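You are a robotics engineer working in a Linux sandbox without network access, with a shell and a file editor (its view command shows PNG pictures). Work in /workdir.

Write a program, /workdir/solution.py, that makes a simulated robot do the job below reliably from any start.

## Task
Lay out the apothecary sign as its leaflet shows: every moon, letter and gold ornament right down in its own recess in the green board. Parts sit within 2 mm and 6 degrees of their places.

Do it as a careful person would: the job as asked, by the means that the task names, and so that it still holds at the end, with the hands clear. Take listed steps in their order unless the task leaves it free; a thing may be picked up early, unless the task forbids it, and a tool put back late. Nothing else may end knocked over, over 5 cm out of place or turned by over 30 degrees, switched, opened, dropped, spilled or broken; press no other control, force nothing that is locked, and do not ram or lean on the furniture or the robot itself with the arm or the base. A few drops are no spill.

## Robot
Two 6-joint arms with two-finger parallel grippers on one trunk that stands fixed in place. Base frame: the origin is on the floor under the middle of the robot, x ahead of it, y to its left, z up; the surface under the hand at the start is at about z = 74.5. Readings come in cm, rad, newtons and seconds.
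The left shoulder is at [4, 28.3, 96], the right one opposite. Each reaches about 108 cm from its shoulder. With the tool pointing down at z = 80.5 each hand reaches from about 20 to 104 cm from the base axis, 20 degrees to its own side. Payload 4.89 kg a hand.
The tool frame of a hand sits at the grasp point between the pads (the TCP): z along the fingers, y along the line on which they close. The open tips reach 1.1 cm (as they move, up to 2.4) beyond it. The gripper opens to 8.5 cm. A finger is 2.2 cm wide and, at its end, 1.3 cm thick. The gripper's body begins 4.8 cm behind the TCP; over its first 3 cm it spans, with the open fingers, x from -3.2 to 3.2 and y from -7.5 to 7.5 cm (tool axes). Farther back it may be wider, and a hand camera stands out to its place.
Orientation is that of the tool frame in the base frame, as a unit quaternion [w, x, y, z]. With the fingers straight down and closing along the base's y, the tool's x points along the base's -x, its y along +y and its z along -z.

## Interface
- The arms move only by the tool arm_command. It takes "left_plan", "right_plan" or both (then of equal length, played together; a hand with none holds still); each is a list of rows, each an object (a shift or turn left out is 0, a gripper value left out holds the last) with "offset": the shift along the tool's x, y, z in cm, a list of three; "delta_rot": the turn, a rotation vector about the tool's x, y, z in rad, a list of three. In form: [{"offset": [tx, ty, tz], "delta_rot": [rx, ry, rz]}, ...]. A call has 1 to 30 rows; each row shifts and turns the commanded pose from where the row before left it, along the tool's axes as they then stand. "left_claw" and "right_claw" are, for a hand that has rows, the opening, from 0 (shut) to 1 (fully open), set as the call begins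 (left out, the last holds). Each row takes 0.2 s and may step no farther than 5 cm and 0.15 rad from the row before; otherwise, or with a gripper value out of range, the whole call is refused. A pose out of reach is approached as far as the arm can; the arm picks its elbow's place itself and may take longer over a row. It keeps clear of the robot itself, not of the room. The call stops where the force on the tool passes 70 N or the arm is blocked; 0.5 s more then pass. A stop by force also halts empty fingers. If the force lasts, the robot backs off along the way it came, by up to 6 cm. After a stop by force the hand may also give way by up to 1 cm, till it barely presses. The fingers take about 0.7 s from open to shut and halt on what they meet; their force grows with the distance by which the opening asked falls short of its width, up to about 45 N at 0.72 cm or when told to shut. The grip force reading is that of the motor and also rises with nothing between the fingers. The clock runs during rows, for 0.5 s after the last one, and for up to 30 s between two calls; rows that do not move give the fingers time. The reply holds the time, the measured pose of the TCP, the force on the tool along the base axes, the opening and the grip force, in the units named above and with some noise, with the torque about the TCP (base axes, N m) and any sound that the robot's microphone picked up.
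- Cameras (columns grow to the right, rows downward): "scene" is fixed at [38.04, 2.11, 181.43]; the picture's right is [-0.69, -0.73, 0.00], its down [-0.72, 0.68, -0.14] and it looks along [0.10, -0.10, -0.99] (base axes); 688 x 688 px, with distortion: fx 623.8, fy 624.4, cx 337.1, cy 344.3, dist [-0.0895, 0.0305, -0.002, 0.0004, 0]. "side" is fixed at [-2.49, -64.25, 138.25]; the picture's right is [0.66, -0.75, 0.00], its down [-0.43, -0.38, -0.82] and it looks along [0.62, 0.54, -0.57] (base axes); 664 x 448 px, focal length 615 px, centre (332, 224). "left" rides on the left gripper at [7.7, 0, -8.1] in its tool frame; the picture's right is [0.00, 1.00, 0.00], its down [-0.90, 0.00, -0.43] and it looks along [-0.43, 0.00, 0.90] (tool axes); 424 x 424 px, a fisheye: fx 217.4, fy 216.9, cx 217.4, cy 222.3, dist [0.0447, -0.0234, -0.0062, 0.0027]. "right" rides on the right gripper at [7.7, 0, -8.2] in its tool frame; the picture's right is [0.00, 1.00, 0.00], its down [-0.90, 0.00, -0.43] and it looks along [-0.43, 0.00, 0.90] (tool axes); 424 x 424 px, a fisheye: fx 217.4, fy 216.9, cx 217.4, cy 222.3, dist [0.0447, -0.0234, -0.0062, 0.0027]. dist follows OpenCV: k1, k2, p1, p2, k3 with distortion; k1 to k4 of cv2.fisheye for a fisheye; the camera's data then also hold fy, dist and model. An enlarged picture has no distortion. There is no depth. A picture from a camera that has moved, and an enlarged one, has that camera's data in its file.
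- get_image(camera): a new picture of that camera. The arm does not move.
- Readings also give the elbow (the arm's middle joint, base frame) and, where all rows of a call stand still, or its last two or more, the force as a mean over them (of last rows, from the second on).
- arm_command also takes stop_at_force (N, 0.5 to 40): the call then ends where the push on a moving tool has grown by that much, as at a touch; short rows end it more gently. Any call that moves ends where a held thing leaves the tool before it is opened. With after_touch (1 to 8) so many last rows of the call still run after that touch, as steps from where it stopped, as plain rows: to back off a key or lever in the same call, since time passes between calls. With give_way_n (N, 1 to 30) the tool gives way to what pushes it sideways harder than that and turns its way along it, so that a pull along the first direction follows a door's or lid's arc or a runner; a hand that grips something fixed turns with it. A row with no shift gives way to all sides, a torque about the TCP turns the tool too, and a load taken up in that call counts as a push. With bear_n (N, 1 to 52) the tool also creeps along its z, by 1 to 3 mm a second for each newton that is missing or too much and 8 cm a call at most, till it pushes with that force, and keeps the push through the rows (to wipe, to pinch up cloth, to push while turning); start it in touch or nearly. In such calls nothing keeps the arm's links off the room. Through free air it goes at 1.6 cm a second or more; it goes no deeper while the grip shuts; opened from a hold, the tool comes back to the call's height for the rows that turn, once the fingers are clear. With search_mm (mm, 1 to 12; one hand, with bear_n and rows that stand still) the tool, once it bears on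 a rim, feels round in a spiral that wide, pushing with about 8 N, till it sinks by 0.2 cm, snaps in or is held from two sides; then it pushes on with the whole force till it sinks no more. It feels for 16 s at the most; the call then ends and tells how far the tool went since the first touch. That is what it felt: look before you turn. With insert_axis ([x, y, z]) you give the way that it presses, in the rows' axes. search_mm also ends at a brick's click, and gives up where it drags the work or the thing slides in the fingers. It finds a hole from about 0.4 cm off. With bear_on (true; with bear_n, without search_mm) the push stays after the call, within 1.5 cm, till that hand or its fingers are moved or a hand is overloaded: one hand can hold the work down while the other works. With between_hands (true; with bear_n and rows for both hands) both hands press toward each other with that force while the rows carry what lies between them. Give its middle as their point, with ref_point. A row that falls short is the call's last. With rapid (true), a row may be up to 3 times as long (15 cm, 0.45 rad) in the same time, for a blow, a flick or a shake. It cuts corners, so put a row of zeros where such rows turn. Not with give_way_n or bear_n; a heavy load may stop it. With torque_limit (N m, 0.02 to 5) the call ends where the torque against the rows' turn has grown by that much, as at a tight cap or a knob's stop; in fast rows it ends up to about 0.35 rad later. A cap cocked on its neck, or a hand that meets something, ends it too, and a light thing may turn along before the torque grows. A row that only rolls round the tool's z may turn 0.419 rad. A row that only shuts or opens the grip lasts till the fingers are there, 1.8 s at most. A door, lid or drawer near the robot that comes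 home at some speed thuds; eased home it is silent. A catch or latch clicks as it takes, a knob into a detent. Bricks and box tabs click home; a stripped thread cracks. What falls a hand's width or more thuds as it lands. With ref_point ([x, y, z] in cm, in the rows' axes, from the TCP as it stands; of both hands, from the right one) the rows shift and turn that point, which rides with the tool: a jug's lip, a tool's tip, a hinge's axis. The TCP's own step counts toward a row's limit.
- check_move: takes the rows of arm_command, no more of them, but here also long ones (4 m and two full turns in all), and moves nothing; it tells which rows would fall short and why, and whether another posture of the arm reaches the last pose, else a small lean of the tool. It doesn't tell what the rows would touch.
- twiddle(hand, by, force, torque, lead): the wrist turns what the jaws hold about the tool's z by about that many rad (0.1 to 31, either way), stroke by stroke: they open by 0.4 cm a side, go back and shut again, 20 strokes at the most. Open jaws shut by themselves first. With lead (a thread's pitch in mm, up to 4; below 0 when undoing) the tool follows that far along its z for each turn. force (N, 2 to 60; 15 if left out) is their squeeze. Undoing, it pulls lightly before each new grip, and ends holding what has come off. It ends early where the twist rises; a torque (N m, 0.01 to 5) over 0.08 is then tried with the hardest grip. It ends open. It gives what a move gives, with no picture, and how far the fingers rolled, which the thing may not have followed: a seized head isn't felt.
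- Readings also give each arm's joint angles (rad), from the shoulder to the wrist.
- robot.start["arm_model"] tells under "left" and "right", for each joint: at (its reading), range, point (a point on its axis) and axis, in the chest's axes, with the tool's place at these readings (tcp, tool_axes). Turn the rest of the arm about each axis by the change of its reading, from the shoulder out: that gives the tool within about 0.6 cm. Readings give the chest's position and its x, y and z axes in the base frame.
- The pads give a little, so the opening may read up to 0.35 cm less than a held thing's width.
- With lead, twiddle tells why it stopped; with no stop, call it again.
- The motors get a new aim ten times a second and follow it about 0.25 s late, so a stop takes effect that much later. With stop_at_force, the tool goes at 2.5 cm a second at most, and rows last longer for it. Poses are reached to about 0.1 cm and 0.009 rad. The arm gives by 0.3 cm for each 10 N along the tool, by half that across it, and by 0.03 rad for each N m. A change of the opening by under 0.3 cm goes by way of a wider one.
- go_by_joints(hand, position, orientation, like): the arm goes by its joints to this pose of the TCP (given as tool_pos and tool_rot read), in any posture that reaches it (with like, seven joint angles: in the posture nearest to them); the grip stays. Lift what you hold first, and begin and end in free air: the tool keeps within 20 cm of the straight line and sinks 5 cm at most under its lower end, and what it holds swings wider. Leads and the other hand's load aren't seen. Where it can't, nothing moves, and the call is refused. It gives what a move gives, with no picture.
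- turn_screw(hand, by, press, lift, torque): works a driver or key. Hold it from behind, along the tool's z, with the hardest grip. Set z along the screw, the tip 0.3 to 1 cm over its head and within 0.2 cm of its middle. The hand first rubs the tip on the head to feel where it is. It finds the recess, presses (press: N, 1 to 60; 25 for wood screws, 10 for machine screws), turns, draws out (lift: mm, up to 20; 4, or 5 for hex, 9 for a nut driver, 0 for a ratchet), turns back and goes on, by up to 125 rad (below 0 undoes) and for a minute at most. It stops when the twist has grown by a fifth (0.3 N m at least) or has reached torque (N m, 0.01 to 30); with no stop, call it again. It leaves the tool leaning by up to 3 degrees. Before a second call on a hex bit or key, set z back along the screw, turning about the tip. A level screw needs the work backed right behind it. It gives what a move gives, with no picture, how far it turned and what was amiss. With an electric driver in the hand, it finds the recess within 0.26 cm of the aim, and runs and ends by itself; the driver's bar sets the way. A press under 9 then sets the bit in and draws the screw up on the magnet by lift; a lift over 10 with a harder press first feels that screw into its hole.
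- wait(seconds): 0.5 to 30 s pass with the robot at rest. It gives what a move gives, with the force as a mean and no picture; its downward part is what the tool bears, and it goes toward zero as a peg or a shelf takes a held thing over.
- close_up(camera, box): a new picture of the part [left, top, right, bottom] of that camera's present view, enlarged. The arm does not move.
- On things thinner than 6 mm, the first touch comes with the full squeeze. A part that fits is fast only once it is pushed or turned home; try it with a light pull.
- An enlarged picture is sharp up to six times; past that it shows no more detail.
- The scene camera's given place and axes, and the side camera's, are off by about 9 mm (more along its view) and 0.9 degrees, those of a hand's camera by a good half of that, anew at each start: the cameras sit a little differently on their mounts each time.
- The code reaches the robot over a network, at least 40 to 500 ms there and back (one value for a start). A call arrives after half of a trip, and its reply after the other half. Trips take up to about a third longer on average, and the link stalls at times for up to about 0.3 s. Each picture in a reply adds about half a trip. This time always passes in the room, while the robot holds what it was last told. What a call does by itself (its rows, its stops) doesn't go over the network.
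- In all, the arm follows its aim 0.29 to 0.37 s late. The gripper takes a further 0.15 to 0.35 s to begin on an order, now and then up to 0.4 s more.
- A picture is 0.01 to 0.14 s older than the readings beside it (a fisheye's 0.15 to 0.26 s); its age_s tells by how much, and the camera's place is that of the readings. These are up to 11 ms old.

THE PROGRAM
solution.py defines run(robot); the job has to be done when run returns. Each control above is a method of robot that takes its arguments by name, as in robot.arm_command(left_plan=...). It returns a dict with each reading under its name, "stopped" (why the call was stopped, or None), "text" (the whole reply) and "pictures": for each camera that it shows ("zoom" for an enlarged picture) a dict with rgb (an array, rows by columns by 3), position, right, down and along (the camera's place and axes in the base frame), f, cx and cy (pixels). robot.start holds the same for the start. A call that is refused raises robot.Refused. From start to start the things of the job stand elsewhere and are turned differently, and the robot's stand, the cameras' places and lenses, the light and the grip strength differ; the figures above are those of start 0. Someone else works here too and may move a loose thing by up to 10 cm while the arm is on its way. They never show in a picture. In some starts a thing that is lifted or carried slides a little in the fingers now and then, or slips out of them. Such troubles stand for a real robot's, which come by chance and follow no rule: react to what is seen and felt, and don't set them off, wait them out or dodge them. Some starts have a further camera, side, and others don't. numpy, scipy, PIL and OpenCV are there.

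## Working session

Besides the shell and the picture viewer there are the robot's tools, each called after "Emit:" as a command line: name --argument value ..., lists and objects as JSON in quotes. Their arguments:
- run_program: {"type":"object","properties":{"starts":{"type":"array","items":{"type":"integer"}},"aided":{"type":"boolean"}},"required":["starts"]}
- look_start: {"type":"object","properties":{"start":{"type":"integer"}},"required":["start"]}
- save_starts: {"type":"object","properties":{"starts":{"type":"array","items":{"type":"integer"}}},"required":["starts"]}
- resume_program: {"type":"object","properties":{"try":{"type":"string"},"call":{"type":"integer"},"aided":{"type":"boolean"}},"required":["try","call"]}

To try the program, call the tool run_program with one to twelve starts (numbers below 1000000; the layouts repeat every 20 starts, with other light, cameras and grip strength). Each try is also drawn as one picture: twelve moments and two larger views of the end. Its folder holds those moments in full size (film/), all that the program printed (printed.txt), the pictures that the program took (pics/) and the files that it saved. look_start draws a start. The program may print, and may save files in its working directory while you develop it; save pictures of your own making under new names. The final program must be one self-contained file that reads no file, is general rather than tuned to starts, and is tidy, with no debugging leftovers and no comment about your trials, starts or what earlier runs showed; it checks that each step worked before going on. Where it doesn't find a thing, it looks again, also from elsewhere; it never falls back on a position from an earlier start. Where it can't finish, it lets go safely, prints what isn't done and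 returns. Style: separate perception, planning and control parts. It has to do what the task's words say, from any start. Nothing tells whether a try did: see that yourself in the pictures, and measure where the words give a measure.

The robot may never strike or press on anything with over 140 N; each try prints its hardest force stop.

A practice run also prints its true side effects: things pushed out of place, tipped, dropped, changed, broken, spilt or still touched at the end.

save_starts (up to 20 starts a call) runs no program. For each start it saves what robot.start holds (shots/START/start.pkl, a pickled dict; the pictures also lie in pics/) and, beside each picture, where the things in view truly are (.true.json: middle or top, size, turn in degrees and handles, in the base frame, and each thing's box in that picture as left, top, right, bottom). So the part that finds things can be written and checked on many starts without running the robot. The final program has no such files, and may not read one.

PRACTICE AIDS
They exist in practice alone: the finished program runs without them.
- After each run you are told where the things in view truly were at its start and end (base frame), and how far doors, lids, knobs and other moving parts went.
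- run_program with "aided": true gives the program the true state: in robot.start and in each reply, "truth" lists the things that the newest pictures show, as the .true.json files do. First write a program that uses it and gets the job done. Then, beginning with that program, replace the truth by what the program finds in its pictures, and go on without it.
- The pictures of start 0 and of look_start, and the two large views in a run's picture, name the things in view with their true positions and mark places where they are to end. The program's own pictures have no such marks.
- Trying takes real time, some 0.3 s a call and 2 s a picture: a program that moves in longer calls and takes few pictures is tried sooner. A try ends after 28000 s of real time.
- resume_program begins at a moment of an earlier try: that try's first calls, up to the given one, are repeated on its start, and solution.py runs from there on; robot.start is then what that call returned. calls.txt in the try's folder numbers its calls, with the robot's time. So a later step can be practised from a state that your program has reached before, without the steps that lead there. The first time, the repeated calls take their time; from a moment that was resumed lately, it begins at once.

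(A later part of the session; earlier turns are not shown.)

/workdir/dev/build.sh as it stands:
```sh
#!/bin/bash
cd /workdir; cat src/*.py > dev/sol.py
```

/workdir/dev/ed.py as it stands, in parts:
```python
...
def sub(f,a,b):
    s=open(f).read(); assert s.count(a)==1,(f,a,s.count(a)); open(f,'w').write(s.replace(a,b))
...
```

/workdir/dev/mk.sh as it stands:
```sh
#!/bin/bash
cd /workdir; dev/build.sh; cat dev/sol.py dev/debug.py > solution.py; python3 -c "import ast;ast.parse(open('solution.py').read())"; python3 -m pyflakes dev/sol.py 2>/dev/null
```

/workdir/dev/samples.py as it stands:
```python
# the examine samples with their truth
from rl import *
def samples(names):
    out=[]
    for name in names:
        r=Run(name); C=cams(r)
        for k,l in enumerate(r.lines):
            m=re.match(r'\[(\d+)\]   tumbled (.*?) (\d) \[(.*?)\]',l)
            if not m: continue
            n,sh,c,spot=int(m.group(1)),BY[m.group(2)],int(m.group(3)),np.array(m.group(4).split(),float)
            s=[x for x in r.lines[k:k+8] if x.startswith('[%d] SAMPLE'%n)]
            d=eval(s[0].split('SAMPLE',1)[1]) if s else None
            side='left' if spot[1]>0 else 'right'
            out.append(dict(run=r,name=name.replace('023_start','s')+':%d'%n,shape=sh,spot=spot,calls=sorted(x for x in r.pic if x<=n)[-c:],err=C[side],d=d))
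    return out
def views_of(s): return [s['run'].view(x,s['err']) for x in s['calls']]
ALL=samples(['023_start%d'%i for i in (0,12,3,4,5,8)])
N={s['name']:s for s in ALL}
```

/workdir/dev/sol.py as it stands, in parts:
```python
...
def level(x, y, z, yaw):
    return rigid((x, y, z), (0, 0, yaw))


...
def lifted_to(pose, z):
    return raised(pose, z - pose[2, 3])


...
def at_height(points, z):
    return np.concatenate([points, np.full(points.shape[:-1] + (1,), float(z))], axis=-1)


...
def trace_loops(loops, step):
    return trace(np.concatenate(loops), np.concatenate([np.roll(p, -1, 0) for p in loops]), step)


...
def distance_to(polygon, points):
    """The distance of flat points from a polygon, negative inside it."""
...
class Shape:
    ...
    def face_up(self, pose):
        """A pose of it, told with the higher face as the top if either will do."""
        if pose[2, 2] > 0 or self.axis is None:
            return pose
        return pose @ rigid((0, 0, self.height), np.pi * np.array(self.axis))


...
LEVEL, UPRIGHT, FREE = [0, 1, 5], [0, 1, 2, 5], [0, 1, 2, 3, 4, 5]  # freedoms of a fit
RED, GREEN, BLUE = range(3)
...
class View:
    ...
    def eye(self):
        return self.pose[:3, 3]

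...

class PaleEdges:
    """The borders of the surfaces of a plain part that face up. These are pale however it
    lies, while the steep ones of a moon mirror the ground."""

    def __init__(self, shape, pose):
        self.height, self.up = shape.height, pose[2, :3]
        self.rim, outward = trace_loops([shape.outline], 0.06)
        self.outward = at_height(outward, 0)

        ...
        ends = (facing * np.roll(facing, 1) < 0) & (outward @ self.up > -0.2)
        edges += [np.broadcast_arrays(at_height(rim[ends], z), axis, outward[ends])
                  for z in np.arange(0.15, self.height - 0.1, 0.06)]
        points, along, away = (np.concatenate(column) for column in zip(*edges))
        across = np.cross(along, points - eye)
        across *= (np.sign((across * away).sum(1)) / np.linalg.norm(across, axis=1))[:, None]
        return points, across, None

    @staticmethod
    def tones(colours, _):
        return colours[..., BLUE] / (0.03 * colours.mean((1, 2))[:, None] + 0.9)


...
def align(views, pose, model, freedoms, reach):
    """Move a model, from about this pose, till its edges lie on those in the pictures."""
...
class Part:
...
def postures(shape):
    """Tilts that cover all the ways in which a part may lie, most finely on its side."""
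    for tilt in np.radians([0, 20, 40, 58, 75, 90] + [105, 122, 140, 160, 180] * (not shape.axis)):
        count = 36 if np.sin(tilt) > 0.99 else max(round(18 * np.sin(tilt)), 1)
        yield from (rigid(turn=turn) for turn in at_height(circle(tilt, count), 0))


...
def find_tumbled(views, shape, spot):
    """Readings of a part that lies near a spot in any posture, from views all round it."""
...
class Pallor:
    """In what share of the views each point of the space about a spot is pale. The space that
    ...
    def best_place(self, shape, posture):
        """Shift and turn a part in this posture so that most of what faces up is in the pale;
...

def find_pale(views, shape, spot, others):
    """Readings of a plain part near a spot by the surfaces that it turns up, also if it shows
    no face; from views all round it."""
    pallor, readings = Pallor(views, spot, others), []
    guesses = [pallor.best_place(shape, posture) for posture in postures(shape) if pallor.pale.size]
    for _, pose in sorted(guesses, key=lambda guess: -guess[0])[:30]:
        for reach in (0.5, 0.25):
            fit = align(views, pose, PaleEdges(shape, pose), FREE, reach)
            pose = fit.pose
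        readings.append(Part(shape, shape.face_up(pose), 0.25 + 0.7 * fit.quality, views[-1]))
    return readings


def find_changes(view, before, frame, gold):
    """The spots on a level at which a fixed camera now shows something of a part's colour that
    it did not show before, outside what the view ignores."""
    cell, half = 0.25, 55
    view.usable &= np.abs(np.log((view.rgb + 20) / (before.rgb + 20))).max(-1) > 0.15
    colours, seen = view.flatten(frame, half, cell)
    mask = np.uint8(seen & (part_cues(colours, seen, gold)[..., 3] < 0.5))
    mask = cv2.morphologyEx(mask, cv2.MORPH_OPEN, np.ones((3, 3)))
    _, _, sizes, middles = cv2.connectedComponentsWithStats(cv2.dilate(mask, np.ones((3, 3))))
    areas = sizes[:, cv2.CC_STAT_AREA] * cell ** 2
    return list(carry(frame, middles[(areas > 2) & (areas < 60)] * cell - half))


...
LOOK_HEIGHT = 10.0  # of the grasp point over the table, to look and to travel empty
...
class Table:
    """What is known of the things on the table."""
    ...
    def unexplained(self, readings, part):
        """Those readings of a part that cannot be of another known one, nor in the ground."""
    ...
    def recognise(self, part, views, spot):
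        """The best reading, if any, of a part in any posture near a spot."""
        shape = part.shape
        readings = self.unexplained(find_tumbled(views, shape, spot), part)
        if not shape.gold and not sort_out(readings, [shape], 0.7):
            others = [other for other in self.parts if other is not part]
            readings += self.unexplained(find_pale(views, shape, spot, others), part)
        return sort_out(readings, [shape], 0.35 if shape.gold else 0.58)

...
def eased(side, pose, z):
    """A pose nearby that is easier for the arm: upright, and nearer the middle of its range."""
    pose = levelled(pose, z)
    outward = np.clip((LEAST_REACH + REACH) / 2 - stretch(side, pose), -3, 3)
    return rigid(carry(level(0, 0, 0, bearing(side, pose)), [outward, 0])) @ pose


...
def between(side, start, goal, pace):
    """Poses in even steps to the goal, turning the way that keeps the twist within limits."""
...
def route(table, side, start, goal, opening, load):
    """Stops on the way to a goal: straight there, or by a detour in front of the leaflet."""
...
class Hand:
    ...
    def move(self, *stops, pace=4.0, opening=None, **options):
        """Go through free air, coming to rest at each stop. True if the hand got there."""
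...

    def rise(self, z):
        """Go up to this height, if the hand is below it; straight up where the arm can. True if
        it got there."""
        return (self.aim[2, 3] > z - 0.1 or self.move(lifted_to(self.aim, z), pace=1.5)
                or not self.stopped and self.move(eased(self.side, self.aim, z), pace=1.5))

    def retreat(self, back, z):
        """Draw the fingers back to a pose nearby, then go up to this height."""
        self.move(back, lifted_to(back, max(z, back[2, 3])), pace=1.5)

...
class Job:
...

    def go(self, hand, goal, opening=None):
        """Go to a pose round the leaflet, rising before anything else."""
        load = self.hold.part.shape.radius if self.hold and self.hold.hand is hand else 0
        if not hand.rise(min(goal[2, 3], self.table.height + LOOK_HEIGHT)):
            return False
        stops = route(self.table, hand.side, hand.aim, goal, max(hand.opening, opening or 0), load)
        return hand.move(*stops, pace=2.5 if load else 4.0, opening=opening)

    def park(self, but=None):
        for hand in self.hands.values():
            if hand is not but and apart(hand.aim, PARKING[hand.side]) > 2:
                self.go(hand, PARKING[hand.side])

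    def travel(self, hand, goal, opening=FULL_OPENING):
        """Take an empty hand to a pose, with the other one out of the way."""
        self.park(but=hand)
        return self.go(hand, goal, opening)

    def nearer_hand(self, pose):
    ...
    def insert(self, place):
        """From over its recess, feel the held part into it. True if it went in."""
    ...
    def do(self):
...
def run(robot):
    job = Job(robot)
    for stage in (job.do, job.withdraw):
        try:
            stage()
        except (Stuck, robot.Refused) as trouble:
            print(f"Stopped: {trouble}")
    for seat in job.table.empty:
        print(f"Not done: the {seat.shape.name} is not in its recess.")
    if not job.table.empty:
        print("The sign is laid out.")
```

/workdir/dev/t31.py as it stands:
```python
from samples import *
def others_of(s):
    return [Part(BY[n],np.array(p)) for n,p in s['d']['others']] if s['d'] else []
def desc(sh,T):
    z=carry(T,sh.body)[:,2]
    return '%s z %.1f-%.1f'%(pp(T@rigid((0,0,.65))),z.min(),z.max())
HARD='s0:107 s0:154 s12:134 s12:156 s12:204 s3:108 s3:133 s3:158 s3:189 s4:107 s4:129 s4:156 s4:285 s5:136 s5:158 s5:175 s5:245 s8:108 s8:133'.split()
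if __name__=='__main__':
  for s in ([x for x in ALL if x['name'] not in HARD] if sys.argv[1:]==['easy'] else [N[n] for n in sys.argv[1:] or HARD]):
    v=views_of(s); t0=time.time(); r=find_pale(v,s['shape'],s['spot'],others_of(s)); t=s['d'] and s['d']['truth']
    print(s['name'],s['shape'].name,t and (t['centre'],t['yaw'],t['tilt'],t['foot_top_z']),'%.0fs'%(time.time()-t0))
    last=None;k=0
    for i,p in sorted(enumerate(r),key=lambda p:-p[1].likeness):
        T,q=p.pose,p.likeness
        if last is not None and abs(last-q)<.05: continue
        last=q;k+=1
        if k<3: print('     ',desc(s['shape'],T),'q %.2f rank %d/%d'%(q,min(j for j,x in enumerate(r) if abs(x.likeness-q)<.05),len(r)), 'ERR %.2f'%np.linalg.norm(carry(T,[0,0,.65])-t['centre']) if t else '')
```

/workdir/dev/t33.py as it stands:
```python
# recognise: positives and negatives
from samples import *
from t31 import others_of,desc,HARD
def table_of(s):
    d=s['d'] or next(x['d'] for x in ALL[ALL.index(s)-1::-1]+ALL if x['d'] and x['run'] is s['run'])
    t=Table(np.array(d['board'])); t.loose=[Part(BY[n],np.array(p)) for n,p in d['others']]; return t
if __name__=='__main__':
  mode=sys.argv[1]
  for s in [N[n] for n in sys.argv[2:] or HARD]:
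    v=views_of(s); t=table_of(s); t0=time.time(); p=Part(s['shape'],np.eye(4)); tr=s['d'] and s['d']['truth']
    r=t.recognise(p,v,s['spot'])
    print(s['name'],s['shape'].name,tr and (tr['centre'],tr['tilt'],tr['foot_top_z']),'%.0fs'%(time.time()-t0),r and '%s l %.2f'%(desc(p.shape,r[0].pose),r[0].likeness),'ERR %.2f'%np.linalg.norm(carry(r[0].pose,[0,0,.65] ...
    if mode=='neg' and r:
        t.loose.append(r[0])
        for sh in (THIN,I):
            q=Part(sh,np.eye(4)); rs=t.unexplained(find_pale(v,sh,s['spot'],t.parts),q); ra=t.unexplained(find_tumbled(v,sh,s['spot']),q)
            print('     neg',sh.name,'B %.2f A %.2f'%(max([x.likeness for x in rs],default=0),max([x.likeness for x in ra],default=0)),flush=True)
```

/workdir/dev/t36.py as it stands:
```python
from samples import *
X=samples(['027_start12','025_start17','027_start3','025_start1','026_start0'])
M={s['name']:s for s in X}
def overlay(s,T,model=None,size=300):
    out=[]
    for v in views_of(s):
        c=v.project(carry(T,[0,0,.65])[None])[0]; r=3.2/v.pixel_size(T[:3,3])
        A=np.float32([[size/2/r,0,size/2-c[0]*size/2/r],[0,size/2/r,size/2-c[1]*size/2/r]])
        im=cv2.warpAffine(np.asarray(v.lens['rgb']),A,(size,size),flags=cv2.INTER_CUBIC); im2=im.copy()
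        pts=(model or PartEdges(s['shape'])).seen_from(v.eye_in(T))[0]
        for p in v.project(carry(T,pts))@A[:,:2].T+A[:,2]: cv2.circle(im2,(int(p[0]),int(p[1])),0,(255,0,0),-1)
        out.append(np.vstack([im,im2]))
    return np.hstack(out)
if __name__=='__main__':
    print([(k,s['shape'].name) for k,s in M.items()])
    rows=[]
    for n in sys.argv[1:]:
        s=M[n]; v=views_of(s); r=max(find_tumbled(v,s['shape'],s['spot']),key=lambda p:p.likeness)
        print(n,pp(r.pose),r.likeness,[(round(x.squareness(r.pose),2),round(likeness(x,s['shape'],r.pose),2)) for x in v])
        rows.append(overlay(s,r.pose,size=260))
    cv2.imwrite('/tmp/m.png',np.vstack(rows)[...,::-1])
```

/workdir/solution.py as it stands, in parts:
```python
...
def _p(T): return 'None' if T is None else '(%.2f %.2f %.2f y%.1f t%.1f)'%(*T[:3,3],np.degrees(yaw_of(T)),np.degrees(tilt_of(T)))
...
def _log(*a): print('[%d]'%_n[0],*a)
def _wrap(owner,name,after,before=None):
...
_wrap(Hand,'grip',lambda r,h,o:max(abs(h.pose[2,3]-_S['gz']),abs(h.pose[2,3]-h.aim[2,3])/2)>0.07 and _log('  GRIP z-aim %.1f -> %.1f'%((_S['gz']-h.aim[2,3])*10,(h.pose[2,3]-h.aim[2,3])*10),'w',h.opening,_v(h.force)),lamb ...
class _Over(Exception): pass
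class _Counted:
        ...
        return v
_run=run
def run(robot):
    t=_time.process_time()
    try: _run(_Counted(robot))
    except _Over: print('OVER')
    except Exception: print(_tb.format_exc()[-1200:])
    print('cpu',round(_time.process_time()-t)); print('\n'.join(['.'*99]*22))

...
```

```bash
cd /workdir && cp -r src backup/src_v6b && cat > /tmp/e.py <<'EOF'
import sys; sys.path.insert(0,'dev')
from ed import *
between(S,'class PaleEdges:','''    @staticmethod
    def tones(colours, _):
        return colours[..., BLUE]''','''def hidden(shape, points, eye):
    """Which of these points on a part it hides from an eye, both given in its frame."""
    shares = np.arange(0.3, 4, 0.2)[:, None] / np.linalg.norm(eye)
    rays = points[:, None] + shares * (eye - points)[:, None]
    inside = abs(rays[..., 2] - shape.height / 2) < shape.height / 2 - 0.03
    inside[inside] = distance_to(shape.outline, rays[inside][:, :2]) < -0.02
    return inside.any(1)


class PaleEdges:
    """The borders of the surfaces of a plain part that face up. These are pale however it
    lies, while the steep ones are in shade or mirror the ground."""

    def __init__(self, shape, pose):
        self.shape, self.up = shape, pose[2, :3]
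        self.rim, outward = trace_loops([shape.outline], 0.06)
        self.outward = at_height(outward, 0)

    def seen_from(self, eye):
        rim, outward, height, axis = self.rim, self.outward, self.shape.height, np.array([0, 0, 1])
        facing = ((eye - at_height(rim, 0)) * outward).sum(1) / np.linalg.norm(eye)
        wall = (facing > 0.1) & (outward @ self.up > 0.35)
        edges = []  # points, the edge's direction and the way out of the pale surface
        for z, side in ((0.03, -1), (height - 0.03, 1)):
            face = side * self.up[2] > 0.35 and side * (eye[2] - z) > 0.1 * np.linalg.norm(eye)
            use = wall != face
            edges.append(np.broadcast_arrays(at_height(rim[use], z), np.cross(outward[use], axis),
                                             outward[use] if face else side * axis))
        for way in (1, -1):  # a wall ends at a corner, or where it curves out of sight
            corner = (outward * np.roll(outward, way, 0)).sum(1) < 0.8
            ends = np.where(corner, wall & ~np.roll(wall, way),
                            (facing > 0) & (np.roll(facing, way) < 0) & (outward @ self.up > -0.2))
            away = np.where(corner[:, None], way * np.cross(outward, axis), outward)
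            edges += [np.broadcast_arrays(at_height(rim[ends], z), axis, away[ends])
                      for z in np.arange(0.15, height - 0.1, 0.06)]
        points, along, away = (np.concatenate(column) for column in zip(*edges))
        across = np.cross(along, points - eye)
        across *= (np.sign((across * away).sum(1)) / np.linalg.norm(across, axis=1))[:, None]
        shown = ~hidden(self.shape, points, eye)
        return points[shown], across[shown], None

''')
between(F,'def find_pale(','def find_changes(','''def find_pale(views, shape, spot, others, hints):
    """Readings of a plain part near a spot by the surfaces that it turns up, also if it shows
    no face; from views all round it. The hints are readings that may be right."""
    pallor, readings = Pallor(views, spot, others), []
    guesses = [pallor.best_place(shape, posture) for posture in postures(shape) if pallor.pale.size]
    guesses = [pose for _, pose in sorted(guesses, key=lambda guess: -guess[0])[:30]]
    for pose in guesses + [hint.pose for hint in hints]:
        for reach in (0.5, 0.25):
            fit = align(views, pose, PaleEdges(shape, pose), FREE, reach)
            pose = fit.pose
        readings.append(Part(shape, shape.face_up(pose), 0.25 + 0.7 * fit.quality, views[-1]))
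    return readings


''')
sub(P,'find_pale(views, shape, spot, others), part)','find_pale(views, shape, spot, others, readings), part)')
EOF
cat dev/ed.py; python3 /tmp/e.py; dev/build.sh; grep -n -A8 'class PaleEdges' dev/sol.py | head -5; sed -n '/shown = ~hidden/,/BLUE/p' dev/sol.py; sed -n '/^def find_pale/,/^def find_changes/p' dev/sol.py | tail -5
```

```text
K,S,F,P,C,J=['src/'+n+'.py' for n in ('10_kit','20_see','30_find','40_plan','50_control','60_job')]
D='dev/debug.py'
def sub(f,a,b):
    s=open(f).read(); assert s.count(a)==1,(f,a,s.count(a)); open(f,'w').write(s.replace(a,b))
def between(f,a,b,new):
    s=open(f).read(); assert s.count(a)==1,(f,a,s.count(a)); i=s.index(a); j=s.index(b,i); open(f,'w').write(s[:i]+new+s[j:])
459:class PaleEdges:
460-    """The borders of the surfaces of a plain part that face up. These are pale however it
461-    lies, while the steep ones are in shade or mirror the ground."""
462-
463-    def __init__(self, shape, pose):
        shown = ~hidden(self.shape, points, eye)
        return points[shown], across[shown], None

    @staticmethod
    def tones(colours, _):
        return colours[..., BLUE] / (0.03 * colours.mean((1, 2))[:, None] + 0.9)
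        readings.append(Part(shape, shape.face_up(pose), 0.25 + 0.7 * fit.quality, views[-1]))
    return readings


def find_changes(view, before, frame, gold):
```

```bash
cd /workdir && python3 - <<'EOF'
s=open('dev/t33.py').read()
s=s.replace("rs=t.unexplained(find_pale(v,sh,s['spot'],t.parts),q); ra=t.unexplained(find_tumbled(v,sh,s['spot']),q)","ra=t.unexplained(find_tumbled(v,sh,s['spot']),q); rs=t.unexplained(find_pale(v,sh,s['spot'],t.parts,ra),q)")
open('dev/t33.py','w').write(s)
EOF
export OMP_NUM_THREADS=1 OPENBLAS_NUM_THREADS=1
(timeout 560 python3 dev/t33.py pos s0:107 s0:154 s12:134 s12:156 s12:204 s3:108 s3:133 s3:158 s3:189 s4:107 > /tmp/a.txt 2>&1 &
timeout 560 python3 dev/t33.py pos s4:129 s4:156 s4:285 s5:136 s5:158 s5:175 s5:245 s8:108 s8:133 > /tmp/b.txt 2>&1; wait); cat /tmp/a.txt /tmp/b.txt
```

```text
s0:107 thin crescent ([63.0, -16.6, 76.3], 0, [75.6, 76.9]) 25s (62.92 -16.60 76.21 y41.8 t0.9) z 75.6-76.9 l 0.71 ERR 0.12
s0:154 crescent ([57.8, -9.4, 76.4], 90, [75.6, 77.2]) 26s (57.83 -9.44 76.40 y149.5 t86.2) z 75.5-77.3 l 0.79 ERR 0.05
s12:134 thin crescent ([60.3, 2.0, 76.2], 90, [75.6, 76.8]) 19s (60.32 2.05 76.17 y97.5 t86.3) z 75.5-76.8 l 0.74 ERR 0.06
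s12:156 thin crescent None 20s (60.16 1.80 76.17 y88.1 t86.0) z 75.5-76.8 l 0.71 
s12:204 crescent ([67.0, 11.2, 76.3], 116, [74.8, 77.9]) 31s (66.91 11.24 76.30 y-132.8 t68.4) z 75.2-77.8 l 0.62 ERR 0.10
s3:108 thin crescent ([52.1, -8.4, 76.2], 0, [75.6, 76.9]) 19s (52.15 -8.47 76.23 y150.5 t0.5) z 75.6-76.9 l 0.79 ERR 0.09
s3:133 crescent ([57.4, -2.3, 76.3], 180, [75.6, 76.9]) 22s (57.48 -2.34 76.21 y77.2 t0.2) z 75.6-76.9 l 0.79 ERR 0.13
s3:158 thick crescent ([54.4, 0.8, 76.6], 90, [75.6, 77.5]) 27s (54.22 0.60 76.45 y26.7 t87.2) z 74.9-77.5 l 0.75 ERR 0.31
s3:189 thick crescent None 29s (50.24 28.11 75.39 y-123.9 t87.2) z 74.3-76.4 l 0.69 
s4:107 thin crescent ([59.1, 1.3, 76.2], 90, [75.6, 76.8]) 21s (59.20 1.28 76.08 y138.9 t87.2) z 75.4-76.7 l 0.78 ERR 0.15
s4:129 thin crescent None 22s (59.20 0.94 76.11 y149.9 t87.1) z 75.5-76.8 l 0.79 
s4:156 crescent ([60.4, 2.7, 76.1], 136, [74.8, 77.5]) 4s (60.49 2.60 76.17 y-152.7 t44.6) z 75.1-77.6 l 0.73 ERR 0.15
s4:285 thick crescent ([55.9, 9.6, 76.5], 65, [75.3, 77.8]) 28s (56.02 9.53 76.43 y-30.4 t67.2) z 75.2-77.6 l 0.71 ERR 0.16
s5:136 thin crescent ([59.0, -5.2, 76.2], 44, [75.0, 77.3]) 3s (59.02 -5.14 76.22 y-91.5 t41.9) z 75.1-77.1 l 0.71 ERR 0.07
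s5:158 thin crescent None 17s (58.84 -5.10 75.94 y-147.0 t87.5) z 75.1-76.6 l 0.74 
s5:175 thin crescent None 19s (58.87 -5.10 75.95 y-142.2 t86.4) z 75.0-76.6 l 0.74 
s5:245 crescent ([67.7, 8.2, 76.4], 87, [75.3, 77.5]) 30s (67.71 8.35 76.43 y168.9 t89.7) z 75.6-77.5 l 0.80 ERR 0.16
s8:108 thin crescent ([47.9, 31.8, 75.1], 90, [74.5, 75.7]) 21s (47.92 31.82 75.07 y-17.6 t87.9) z 74.4-75.7 l 0.76 ERR 0.04
s8:133 crescent ([56.0, -6.2, 76.2], 180, [75.6, 76.9]) 23s (56.03 -6.22 76.25 y160.1 t0.3) z 75.6-76.9 l 0.78 ERR 0.06
```

```bash
cd /workdir && cat > dev/t38.py <<'EOF'
from t36 import *
from t31 import desc
for n in sys.argv[1:]:
    s=M[n]; v=views_of(s); t=Table(level(200,200,75.6,0)); p=Part(s['shape'],np.eye(4))
    r=t.recognise(p,v,s['spot']); print(n,s['shape'].name,r and '%s l %.2f'%(desc(p.shape,r[0].pose),r[0].likeness),flush=True)
EOF
export OMP_NUM_THREADS=1 OPENBLAS_NUM_THREADS=1
(timeout 560 python3 dev/t33.py neg s0:107 s12:134 s12:204 s3:158 s4:285 s5:245 s8:108 > /tmp/a.txt 2>&1 &
timeout 560 python3 dev/t38.py 027_start12:242 027_start12:275 025_start17:529 025_start17:498 025_start17:537 027_start3:239 025_start1:529 027_start12:204 027_start12:167 027_start3:201 027_start3:167 027_start3:86 026_start0:74 026_start0:184 > /tmp/b.txt 2>&1; wait); cat /tmp/a.txt /tmp/b.txt
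```

```text
s0:107 thin crescent ([63.0, -16.6, 76.3], 0, [75.6, 76.9]) 27s (62.92 -16.60 76.21 y41.8 t0.9) z 75.6-76.9 l 0.71 ERR 0.12
     neg thin crescent B 0.42 A 0.35
     neg letter I B 0.40 A 0.00
s12:134 thin crescent ([60.3, 2.0, 76.2], 90, [75.6, 76.8]) 32s (60.32 2.05 76.17 y97.5 t86.3) z 75.5-76.8 l 0.74 ERR 0.06
     neg thin crescent B 0.35 A 0.20
     neg letter I B 0.35 A 0.00
s12:204 crescent ([67.0, 11.2, 76.3], 116, [74.8, 77.9]) 33s (66.91 11.24 76.30 y-132.8 t68.4) z 75.2-77.8 l 0.62 ERR 0.10
     neg thin crescent B 0.46 A 0.01
     neg letter I B 0.33 A -0.03
s3:158 thick crescent ([54.4, 0.8, 76.6], 90, [75.6, 77.5]) 17s (54.22 0.60 76.45 y26.7 t87.2) z 74.9-77.5 l 0.75 ERR 0.31
     neg thin crescent B 0.57 A 0.42
     neg letter I B 0.48 A -0.01
s4:285 thick crescent ([55.9, 9.6, 76.5], 65, [75.3, 77.8]) 18s (56.02 9.53 76.43 y-30.4 t67.2) z 75.2-77.6 l 0.71 ERR 0.16
     neg thin crescent B 0.38 A 0.05
     neg letter I B 0.36 A -0.10
s5:245 crescent ([67.7, 8.2, 76.4], 87, [75.3, 77.5]) 19s (67.71 8.35 76.43 y168.9 t89.7) z 75.6-77.5 l 0.80 ERR 0.16
     neg thin crescent B 0.37 A 0.02
     neg letter I B 0.37 A -0.10
s8:108 thin crescent ([47.9, 31.8, 75.1], 90, [74.5, 75.7]) 13s (47.92 31.82 75.07 y-17.6 t87.9) z 74.4-75.7 l 0.76 ERR 0.04
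     neg thin crescent B 0.00 A 0.00
     neg letter I B 0.37 A -0.02
027_start12:242 letter F (56.60 29.92 75.70 y-140.6 t90.1) z 74.4-77.0 l 0.65
027_start12:275 letter F (56.60 29.94 75.70 y-142.8 t90.2) z 74.4-77.0 l 0.66
025_start17:529 letter F (62.93 31.20 75.72 y168.7 t90.9) z 74.5-77.0 l 0.69
025_start17:498 letter F (62.93 31.22 75.74 y-176.6 t90.5) z 74.5-77.0 l 0.68
025_start17:537 letter F []
027_start3:239 letter F (54.80 20.10 75.74 y-176.9 t89.9) z 74.4-77.0 l 0.70
025_start1:529 letter F []
027_start12:204 full moon (50.59 46.68 76.65 y-142.2 t88.4) z 74.4-78.9 l 0.64
027_start12:167 gibbous moon (58.02 -19.22 76.04 y-66.7 t88.3) z 74.4-77.7 l 0.74
027_start3:201 full moon (44.28 27.72 76.70 y-39.3 t88.0) z 74.5-78.9 l 0.70
027_start3:167 gibbous moon (45.61 -35.36 76.08 y-0.1 t86.5) z 74.4-77.8 l 0.67
027_start3:86 crescent (57.08 -26.61 75.20 y-156.3 t88.2) z 74.4-76.1 l 0.74
026_start0:74 half moon (63.91 -37.91 75.61 y86.0 t84.3) z 74.4-77.0 l 0.78
026_start0:184 thin crescent (55.32 17.78 75.22 y-164.7 t2.2) z 74.5-75.9 l 0.85
```

```bash
cd /workdir && grep -h -B1 'PICK FAILED' runs/02[567]*/printed.txt | cut -c1-200; echo; grep -h 'PLAN' runs/02[567]*/printed.txt | awk '{split($0,a," t"); print}' | grep -v 't0\.0) \(left\|right\)' | cut -c1-200; sed -n '/^\[5[12]/p' runs/025_start1/printed.txt | cut -c1-200 | head -12
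```

```text
[295] PLAN crescent (53.37 -26.27 75.25 y53.5 t88.4) right g(-2.31 -2.39 0.65 y-51.0 t90.0) w1.30 o1.75 m-0.45 s-5.85 ASIDE
[301]   PICK FAILED w 1.74
--
[192]   GRIP z-aim 3.2 -> 4.5 w 2.89 [0.0 0.0 0.3]
[193]   PICK FAILED w 2.89
--
[359]   GRIP z-aim 1.9 -> 2.1 w 2.87 [0.1 -0.0 0.2]
[360]   PICK FAILED w 2.87
--
[45] PLAN thin crescent (60.43 34.86 74.49 y-92.7 t0.0) left g(1.76 -0.00 2.76 y180.0 t40.1) w3.61 o4.51 m-0.04 s0.00 ASIDE
[52]   PICK FAILED w 4.51
--
[63] PLAN crescent (59.28 -18.18 74.49 y-156.8 t0.0) right g(1.74 0.00 2.72 y180.0 t40.1) w4.08 o4.98 m-0.01 s0.00 ASIDE
[69]   PICK FAILED w 5.04
--
[45] PLAN thin crescent (52.18 30.19 74.51 y-38.2 t0.0) left g(1.44 -0.00 3.01 y180.0 t40.1) w3.61 o4.51 m-0.08 s0.00 ASIDE
[52]   PICK FAILED w 4.54

[85] PLAN thin crescent (47.55 25.33 75.08 y-150.4 t88.3) left g(1.78 -0.00 1.10 y0.0 t88.3) w3.61 o4.49 m0.47 s-4.20 ASIDE
[115] PLAN thin crescent (62.87 31.00 75.02 y148.7 t86.8) left g(1.93 -0.00 1.16 y0.0 t86.8) w3.61 o5.21 m0.58 s-4.67 ASIDE
[149] PLAN thin crescent (51.91 29.05 75.04 y142.9 t86.6) left g(1.93 -0.00 1.17 y0.0 t86.6) w3.61 o5.21 m0.59 s-4.04 ASIDE
[186] PLAN crescent (56.10 -25.81 75.24 y178.1 t86.7) right g(2.22 0.00 -0.02 y0.0 t106.7) w4.08 o5.54 m0.58 s-3.92 ASIDE
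[239] PLAN crescent (53.68 -26.33 75.22 y-162.4 t86.7) right g(2.22 0.00 -0.02 y0.0 t106.7) w4.08 o4.98 m0.58 s-3.94 ASIDE
[295] PLAN crescent (53.37 -26.27 75.25 y53.5 t88.4) right g(-2.31 -2.39 0.65 y-51.0 t90.0) w1.30 o1.75 m-0.45 s-5.85 ASIDE
[340] PLAN crescent (55.43 -25.00 75.27 y72.1 t88.4) right g(-2.56 1.49 0.65 y67.5 t90.0) w1.30 o2.90 m-0.18 s-4.85 ASIDE
[440] PLAN half moon (49.62 -33.68 75.55 y132.2 t86.5) right g(1.86 -0.00 0.75 y0.0 t86.5) w4.40 o6.00 m0.68 s-3.80 ASIDE
[68] PLAN thin crescent (43.70 24.04 75.02 y81.5 t85.7) left g(1.91 -0.00 1.20 y0.0 t85.7) w3.61 o5.21 m0.63 s-3.86 ASIDE
[103] PLAN thin crescent (49.55 28.95 75.00 y74.4 t85.5) left g(1.90 -0.00 1.20 y0.0 t85.5) w3.61 o4.61 m0.64 s-3.95 ASIDE
[159] PLAN crescent (62.47 -16.20 75.24 y-34.6 t88.1) right g(-2.93 -0.78 0.65 y-67.4 t90.0) w1.30 o2.79 m-0.24 s-4.94 ASIDE
[187] PLAN crescent (59.62 -19.36 75.21 y7.3 t87.5) right g(-3.00 0.58 0.65 y71.5 t90.0) w1.30 o2.90 m-0.31 s-5.00 ASIDE
[216] PLAN crescent (60.42 -17.41 75.22 y81.1 t87.9) right g(-2.57 1.48 0.65 y-112.3 t90.0) w1.30 o2.90 m-0.18 s-5.27 ASIDE
[326] PLAN half moon (51.64 -29.53 75.50 y-58.2 t86.6) right g(-2.94 1.46 0.65 y64.8 t90.0) w1.30 o2.90 m0.24 s-4.35 ASIDE
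[354] PLAN half moon (57.84 -26.06 75.51 y121.1 t89.5) right g(-3.21 -0.97 0.65 y-73.9 t90.0) w1.30 o2.90 m0.14 s-4.52 ASIDE
[382] PLAN half moon (57.67 -23.41 75.52 y-43.5 t89.5) right g(-2.48 -2.43 0.65 y132.7 t90.0) w1.30 o2.90 m0.04 s-4.88 ASIDE
[74] PLAN half moon (63.44 -37.46 75.55 y86.0 t84.3) right g(2.90 2.73 0.65 y-63.1 t90.0) w1.30 o2.87 m0.11 s-4.44 ASIDE
[94] PLAN thick crescent (50.53 30.01 75.36 y142.0 t87.9) left g(2.94 0.21 0.65 y94.1 t90.0) w1.30 o2.90 m-0.19 s-4.70 ASIDE
[124] PLAN thick crescent (79.87 33.62 75.35 y-150.4 t86.2) left g(2.93 -0.24 0.65 y-94.9 t90.0) w1.30 o2.90 m-0.19 s-5.21 ASIDE
[167] PLAN gibbous moon (57.58 -19.70 76.02 y-66.8 t88.3) right g(2.83 -0.18 0.65 y86.2 t90.0) w1.30 o2.90 m0.70 s-3.90 ASIDE
[204] PLAN full moon (50.11 47.13 76.63 y-134.0 t88.5) left g(0.86 -1.45 0.65 y-149.3 t90.0) w1.30 o2.90 m0.70 s-3.78 ASIDE
[275] PLAN letter F (57.12 29.53 75.69 y112.3 t90.2) left g(2.08 0.66 0.64 y180.0 t90.2) w1.98 o3.58 m0.70 s-3.86 ASIDE
[86] PLAN crescent (56.64 -27.08 75.18 y-153.7 t88.2) right g(2.55 -2.17 0.65 y70.7 t90.0) w1.30 o2.80 m-0.86 s-5.40 ASIDE
[124] PLAN thick crescent (44.19 28.13 75.39 y26.5 t88.1) left g(2.93 0.23 0.65 y-85.5 t90.0) w1.30 o2.90 m-0.19 s-4.62 ASIDE
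[167] PLAN gibbous moon (45.79 -34.73 76.04 y-0.5 t86.6) right g(2.76 0.57 0.65 y-78.1 t90.0) w1.30 o2.90 m0.70 s-3.74 ASIDE
[201] PLAN full moon (43.85 27.23 76.67 y-39.3 t88.0) left g(-1.25 -1.05 0.71 y40.0 t88.0) w4.40 o6.00 m0.68 s-3.74 ASIDE
[239] PLAN letter F (54.84 19.44 75.73 y136.6 t90.3) left g(2.05 0.66 0.64 y180.0 t90.3) w1.98 o3.58 m0.70 s-3.90 ASIDE
[277] PLAN gold crest (64.43 21.79 76.73 y69.9 t90.1) left g(3.00 -3.13 0.60 y48.2 t90.0) w1.20 o2.80 m0.70 s-3.98 ASIDE
[512]   free_spot (57.32 24.28 77.28 y-91.4 t40.1)
[517]   PUT DOWN
[529]   tumbled letter F 6 [57.42 24.36 75.84] (59.66 26.75 77.45 y-7.8 t60.7) -0.05 (55.04 23.37 78.08 y-0.8 t84.9) -0.08 (59.37 25.82 77.88 y-27.8 t55.1) -0.09
[529]   pale
[529]   EXAMINE False left letter F [57.42 24.36 74.54] (57.42 24.36 74.54 y111.1 t0.0)
[529] STOOD letter F 0  False (57.42 24.36 74.54 y111.1 t0.0) ([53.3, 22.3, 75.1], 48.0, 0, [74.5, 75.8])
```

```bash
cd /workdir && cat dev/t34.py dev/t35.py; cat dev/side.py
```

```text
from rl import *
s=5
tr=truth(s); tb=[t for t in tr if 'board' in t['name']][0]
B=level(tb['centre'][0],tb['centre'][1],75.6,np.radians(tb['yaw']))
t=Table(B,level(85.3,-3.7,74.5,np.radians(-93.6)))
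t.extent=hull_of(np.array([[48,35],[81,25],[74,-32],[60,-43],[48,-34]]))
def rest(T,shape,z): return raised(T,z-carry(T,shape.body)[:,2].min())
cases=eval(sys.argv[1])
for name in sys.argv[2:]:
  for spin,tilt,z in cases:
    xy=(62,27) if z==74.5 else (62,3)
    sh=BY[name]; seat=[x for x in SEATS if x.shape is sh][0]
    p=Part(sh,rest(level(*xy,0,0.4)@rigid(turn=(np.radians(tilt),0,0))@level(0,0,0,np.radians(spin)),sh,z)); t.loose=[p]
    t0=time.time(); pl=plan_transfer(t,p,seat,[]); t1=time.time()
    if pl is None: print(name,spin,tilt,z,None); continue
    held=sh.face_up(inverse(pl.grasp.pose)); laid=laying(sh,held,pl.grasp.width); g=free_spot(t,p,seat,pl.side,held,pl.grasp.width)
    loc=carry(inverse(pl.grasp.pose),skin(sh,.1)[0])+[0,0,tip_depth(pl.grasp.width)]
    print('%-14s%4d%4d %.1f'%(name,spin,tilt,z),pl.side[0],'w%.2f p%.2f m%.2f s%.2f'%(pl.grasp.width,purchase(loc)[2],pl.grasp.merit,pl.score),'pick t%.0f'%np.degrees(tilt_of(p.pose@pl.grasp.pose)),'c',carry(inverse(pl.grasp.pose),sh.centre)+[0,0,tip_depth(pl.grasp.width)],'put',g is not None and 't%.0f'%np.degrees(tilt_of(g)),'rest %.0f over %.0f'%(np.degrees(tilt_of(laid)),np.degrees(sh.tipping-tilt_of(laid))),'low %.2f'%carry(laid,sh.body)[:,2].min(),'%.1fs %.1fs'%(t1-t0,time.time()-t1),flush=True)
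from rl import *
s=5
tr=truth(s); tb=[t for t in tr if 'board' in t['name']][0]
B=level(tb['centre'][0],tb['centre'][1],75.6,np.radians(tb['yaw']))
t=Table(B,level(85.3,-3.7,74.5,np.radians(-93.6)))
t.extent=hull_of(np.array([[48,35],[81,25],[74,-32],[60,-43],[48,-34]]))
def rest(T,shape,z): return raised(T,z-carry(T,shape.body)[:,2].min())
rng=np.random.default_rng(0)
for name in sys.argv[1:]:
  for spin in (90,-90):
    out=[]
    for k in range(10):
      z=[74.5,75.6][k%2]; xy=(62,27) if z==74.5 else (62,3)
      sh=BY[name]; seat=[x for x in SEATS if x.shape is sh][0]
      T=rest(level(*xy,0,rng.uniform(0,6.3))@rigid(turn=(np.pi/2,0,0))@level(0,0,0,np.radians(spin)),sh,z)
      T=raised(T,rng.normal(-.03,.05))@rigid(turn=rng.normal(0,.04,3))
      p=Part(sh,sh.face_up(T)); t.loose=[p]; pl=plan_transfer(t,p,seat,[])
      if pl is None: out.append('None'); continue
      held=sh.face_up(rigid(rng.normal(0,.05,3))@inverse(pl.grasp.pose)); laid=laying(sh,held,pl.grasp.width)
      out.append('w%.1f/m%.1f/p%.0f/o%.0f/d%.1f'%(pl.grasp.width,pl.grasp.merit,np.degrees(tilt_of(p.pose@pl.grasp.pose)),np.degrees(sh.tipping-tilt_of(laid)),carry(laid,sh.body)[:,2].min()))
    print(name,spin,*out,flush=True)

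# ---- stands parts on their sides on purpose, then lets the program right them
_LIMIT=1100
_LIMIT=1000
def _true(shape,near):
    k=shape.name.lower()
    names={'crescent':'crescent moon','thin crescent':'thin crescent moon','thick crescent':'thick crescent moon'}
    c=[x for x in _S.get('truth') or [] if x['name']==names.get(k,k) or x['name']=='sign '+k]
    x=min(c,key=lambda x:np.linalg.norm(np.array(x['centre'][:2])-near)) if c else None
    return x and (x['centre'],x['yaw'],x['tilt'],x['foot_top_z'])
def _stand(j,seat,part,spin):
    t=j.table; h=j.nearer_hand(part.pose); u=np.array([np.cos(spin),np.sin(spin),0]); sh=part.shape
    room=Room(t,part.pose,part,True)
    R=np.eye(4); R[:3,:3]=np.array([np.cross([0,0,1],u),[0,0,1],u])
    def drop(g): return carry(R,sh.body)[:,2].min()-carry(R@g.pose,hand_corners(g.width+.8))[:,2].min()+.12
    gs=[g for g in grasps_from_above(part,t.height) if abs(g.pose[:3,1]@u)<.2 and g.pose[:3,2]@u>.5 and drop(g)<.4]
    if not gs: return False
    g=max(gs,key=lambda g:g.merit-2*max(drop(g),0)-room.cost(h.side,part.pose@g.pose,g.width+.8))
    if not j.pick(part,seat,Plan(h.side,g,g.width+.9,None,0)): return False
    held=inverse(g.pose); spot=free_spot(t,part,seat,h.side,held,g.width)
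    R=np.eye(4); R[:3,:3]=np.array([np.cross([0,0,1],u),[0,0,1],u]); hand=R@g.pose
    low=min(carry(R,sh.body)[:,2].min()+.1,carry(hand,hand_corners(g.width+.8))[:,2].min()-.12)
    there=Room(t,spot,part,True,t.height)
    poses=[level(*spot[:2,3],t.height-low,a)@hand for a in np.arange(0,6.2,.4)]
    j.put_down(min(poses,key=lambda p:there.cost(h.side,p,g.width+.8)+(not reaches(h.side,raised(p,8)))))
    return True
_lines=closing_lines
def _do(j):
    global closing_lines
    j.sight_board(); j.calibrate_cameras(); j.survey(); t=j.table
    for i,spin,kind in CASES:
        seat=SEATS[i]; part=j.part_for(seat)
        def loc(): return j.locate(j.nearer_hand(part.pose),part,vantage(t,nearer_side(part.pose),part.pose,LOOK_HEIGHT))
        if part is None or not loc() or not t.lies_flat(part): _log('SKIP',seat.shape.name); continue
        part.pose=t.stance(part)
        if not _stand(j,seat,part,np.radians(spin)): _log('NO STAND',seat.shape.name); continue
        ok=j.examine(part,part.pose[:3,3]); _log('STOOD',seat.shape.name,spin,kind,ok,_p(part.pose),_true(part.shape,part.pose[:2,3]))
        if not ok and not loc(): continue
        tried=[]; k=0
        if kind=='p': closing_lines=lambda s:_lines(s)[:1]
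        while k<3 and tilt_of(part.pose)>SLIGHT_TILT:
            _loc=Job.locate; Job.locate=lambda *a:True; j.attempt(seat,part,tried); Job.locate=_loc; k+=1
            if not loc(): _log('GONE'); break
            _log('AFTER',k,part.shape.name,t.lies_flat(part),_p(part.pose),_true(part.shape,part.pose[:2,3]))
        closing_lines=_lines
Job.do=_do
```

```bash
cd /workdir && cat > /tmp/e.py <<'EOF'
import sys; sys.path.insert(0,'dev')
from ed import *
between(C,'    def rise(self, z):','    def retreat(','''    def rise(self, z):
        """Go straight up to this height, if the hand is below it. True if it got there."""
        return self.aim[2, 3] > z - 0.1 or self.move(lifted_to(self.aim, z), pace=1.5)

''')
between(J,'    def go(self, hand, goal, opening=None):','    def park(','''    def go(self, hand, goal, opening=None):
        """Go to a pose round the leaflet, rising before anything else. If the arm falls short
        with nothing in its way, it tries once more from an easier pose."""
        load = self.hold.part.shape.radius if self.hold and self.hold.hand is hand else 0
        z, width = min(goal[2, 3], self.table.height + LOOK_HEIGHT), max(hand.opening, opening or 0)

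        def arrives():
            return hand.rise(z) and hand.move(*route(self.table, hand.side, hand.aim, goal, width,
                                                     load), pace=2.5 if load else 4, opening=opening)

        if arrives():
            return True
        if hand.stopped:
            return False
        hand.move(eased(hand.side, hand.aim, max(z, hand.aim[2, 3])), pace=1.5)
        return arrives()

''')
sub(J,'''        except (Stuck, robot.Refused) as trouble:
            print(f"Stopped: {trouble}")''','''        except Exception as trouble:  # whatever it is, the hands still have to come away
            print(f"Stopped: {trouble!r}")''')
EOF
python3 /tmp/e.py; dev/build.sh; awk 'length>100' dev/sol.py; timeout 500 python3 dev/t35.py "thin crescent" crescent "thick crescent" "half moon"
```

```text
                                                     load), pace=2.5 if load else 4, opening=opening)
thin crescent 90 w3.6/m0.6/p20/o26/d0.1 w3.6/m0.3/p5/o19/d-0.1 w3.6/m0.6/p20/o32/d0.2 w3.6/m0.6/p20/o27/d0.1 w3.6/m0.5/p20/o22/d0.1 w3.6/m0.6/p20/o23/d0.1 w3.6/m0.6/p20/o29/d0.1 w3.6/m0.6/p20/o26/d0.1 w3.6/m0.5/p20/o36/d0.0 w3.6/m0.6/p1/o22/d-0.0
thin crescent -90 w2.8/m-0.2/p3/o21/d-0.1 w3.6/m0.4/p1/o23/d0.2 w3.6/m0.3/p1/o22/d0.0 w2.7/m-0.2/p5/o20/d-0.1 w3.4/m0.0/p3/o21/d0.0 w3.6/m0.4/p0/o22/d0.2 w3.5/m0.1/p1/o20/d0.0 w3.6/m0.3/p1/o22/d0.1 w2.8/m-0.2/p2/o19/d-0.1 w3.6/m0.4/p1/o22/d0.1
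crescent 90 w4.1/m0.6/p4/o29/d0.1 w4.1/m0.6/p20/o38/d0.1 w4.1/m0.6/p20/o38/d0.1 w4.1/m0.6/p20/o42/d0.1 w4.1/m0.6/p3/o32/d0.3 w4.1/m0.6/p20/o40/d0.1 w4.1/m0.7/p2/o34/d0.3 w4.1/m0.6/p20/o35/d0.1 w4.1/m0.6/p20/o38/d0.1 w4.1/m0.5/p20/o43/d0.1
crescent -90 w3.6/m0.1/p4/o29/d-0.1 w3.5/m0.2/p2/o28/d-0.1 w4.1/m-0.2/p2/o34/d0.1 w3.9/m0.2/p3/o29/d0.1 w4.0/m0.4/p0/o28/d0.1 w3.6/m0.1/p7/o30/d-0.1 w4.1/m0.6/p1/o32/d0.1 w3.9/m0.2/p3/o30/d-0.1 w4.1/m0.5/p0/o30/d0.0 w3.9/m0.2/p2/o29/d-0.0
thick crescent 90 w4.3/m0.6/p20/o48/d0.2 w4.3/m0.7/p1/o35/d0.4 w4.3/m0.6/p20/o45/d0.1 w4.3/m0.6/p20/o45/d0.1 w4.3/m0.6/p20/o45/d0.1 w4.3/m0.7/p2/o33/d0.3 w4.3/m0.7/p2/o33/d0.2 w4.3/m0.7/p3/o34/d0.4 w4.3/m0.6/p20/o47/d0.1 w4.3/m0.6/p20/o45/d0.1
thick crescent -90 w1.3/m-0.1/p5/o6/d0.0 w4.3/m0.5/p1/o34/d0.6 w4.2/m0.4/p3/o32/d-0.1 w3.9/m0.3/p2/o32/d0.3 w4.2/m0.1/p3/o34/d0.3 w1.3/m-0.1/p5/o9/d-0.1 w3.6/m0.2/p2/o33/d0.1 w4.0/m0.3/p3/o33/d0.4 w4.3/m0.5/p1/o32/d0.1 w4.3/m0.6/p1/o35/d0.1
half moon 90 w4.4/m0.6/p2/o33/d0.3 w4.4/m0.6/p20/o49/d0.1 w4.4/m0.6/p3/o33/d0.2 w4.4/m0.6/p20/o48/d0.1 w4.4/m0.7/p4/o35/d0.2 w4.4/m0.6/p20/o49/d0.1 w4.4/m0.6/p1/o33/d0.2 w4.4/m0.7/p1/o36/d0.4 w4.4/m0.6/p20/o49/d0.0 w4.4/m0.6/p20/o46/d0.1
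half moon -90 w4.4/m0.6/p0/o36/d0.4 w4.3/m0.4/p2/o33/d0.4 w4.3/m0.5/p3/o34/d0.4 w4.3/m0.4/p2/o33/d0.3 w4.3/m0.4/p2/o33/d0.4 w4.3/m0.4/p1/o38/d0.3 w4.4/m0.5/p1/o33/d0.0 w4.4/m0.6/p1/o35/d0.4 w4.4/m0.7/p0/o36/d0.2 w4.4/m0.5/p1/o33/d0.0
```

```bash
cd /workdir && cat > /tmp/e.py <<'EOF'
import sys; sys.path.insert(0,'dev')
from ed import *
between(J,'''        z, width = min(goal[2, 3], self''','''        if arrives():''','''        z, width = min(goal[2, 3], self.table.height + LOOK_HEIGHT), max(hand.opening, opening or 0)

        def arrives():
            if not hand.rise(z):
                return False
            stops = route(self.table, hand.side, hand.aim, goal, width, load)
            return hand.move(*stops, pace=2.5 if load else 4.0, opening=opening)

''')
s=open(D).read()
s=s.replace("    except Exception: print(_tb.format_exc()[-1200:])\n","    except Exception: print(_tb.format_exc()[-1200:])\n")
s=s.replace("class _Over(Exception): pass","class _Over(BaseException): pass")
s=s.replace("_run=run\n","_wrap(_G,'eased',lambda r,*a:_log('  EASED',_p(r)))\n_jdo=[None]\n_run=run\n")
s=s.replace("    t=_time.process_time()\n    try: _run","    t=_time.process_time(); d=Job.do\n    def do(j):\n        try: d(j)\n        except Exception: print(_tb.format_exc()[-1200:]); raise\n    Job.do=do\n    try: _run")
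open(D,'w').write(s)
EOF
python3 /tmp/e.py; dev/mk.sh; awk 'length>100' dev/sol.py; sed "s/CASES/[(3,5),(4,4),(9,3),(12,3),(5,2),(10,2),(0,2)]/" dev/gather.py >> solution.py; python3 -m pyflakes solution.py
```

```text
python3.13: No module named pyflakes
```

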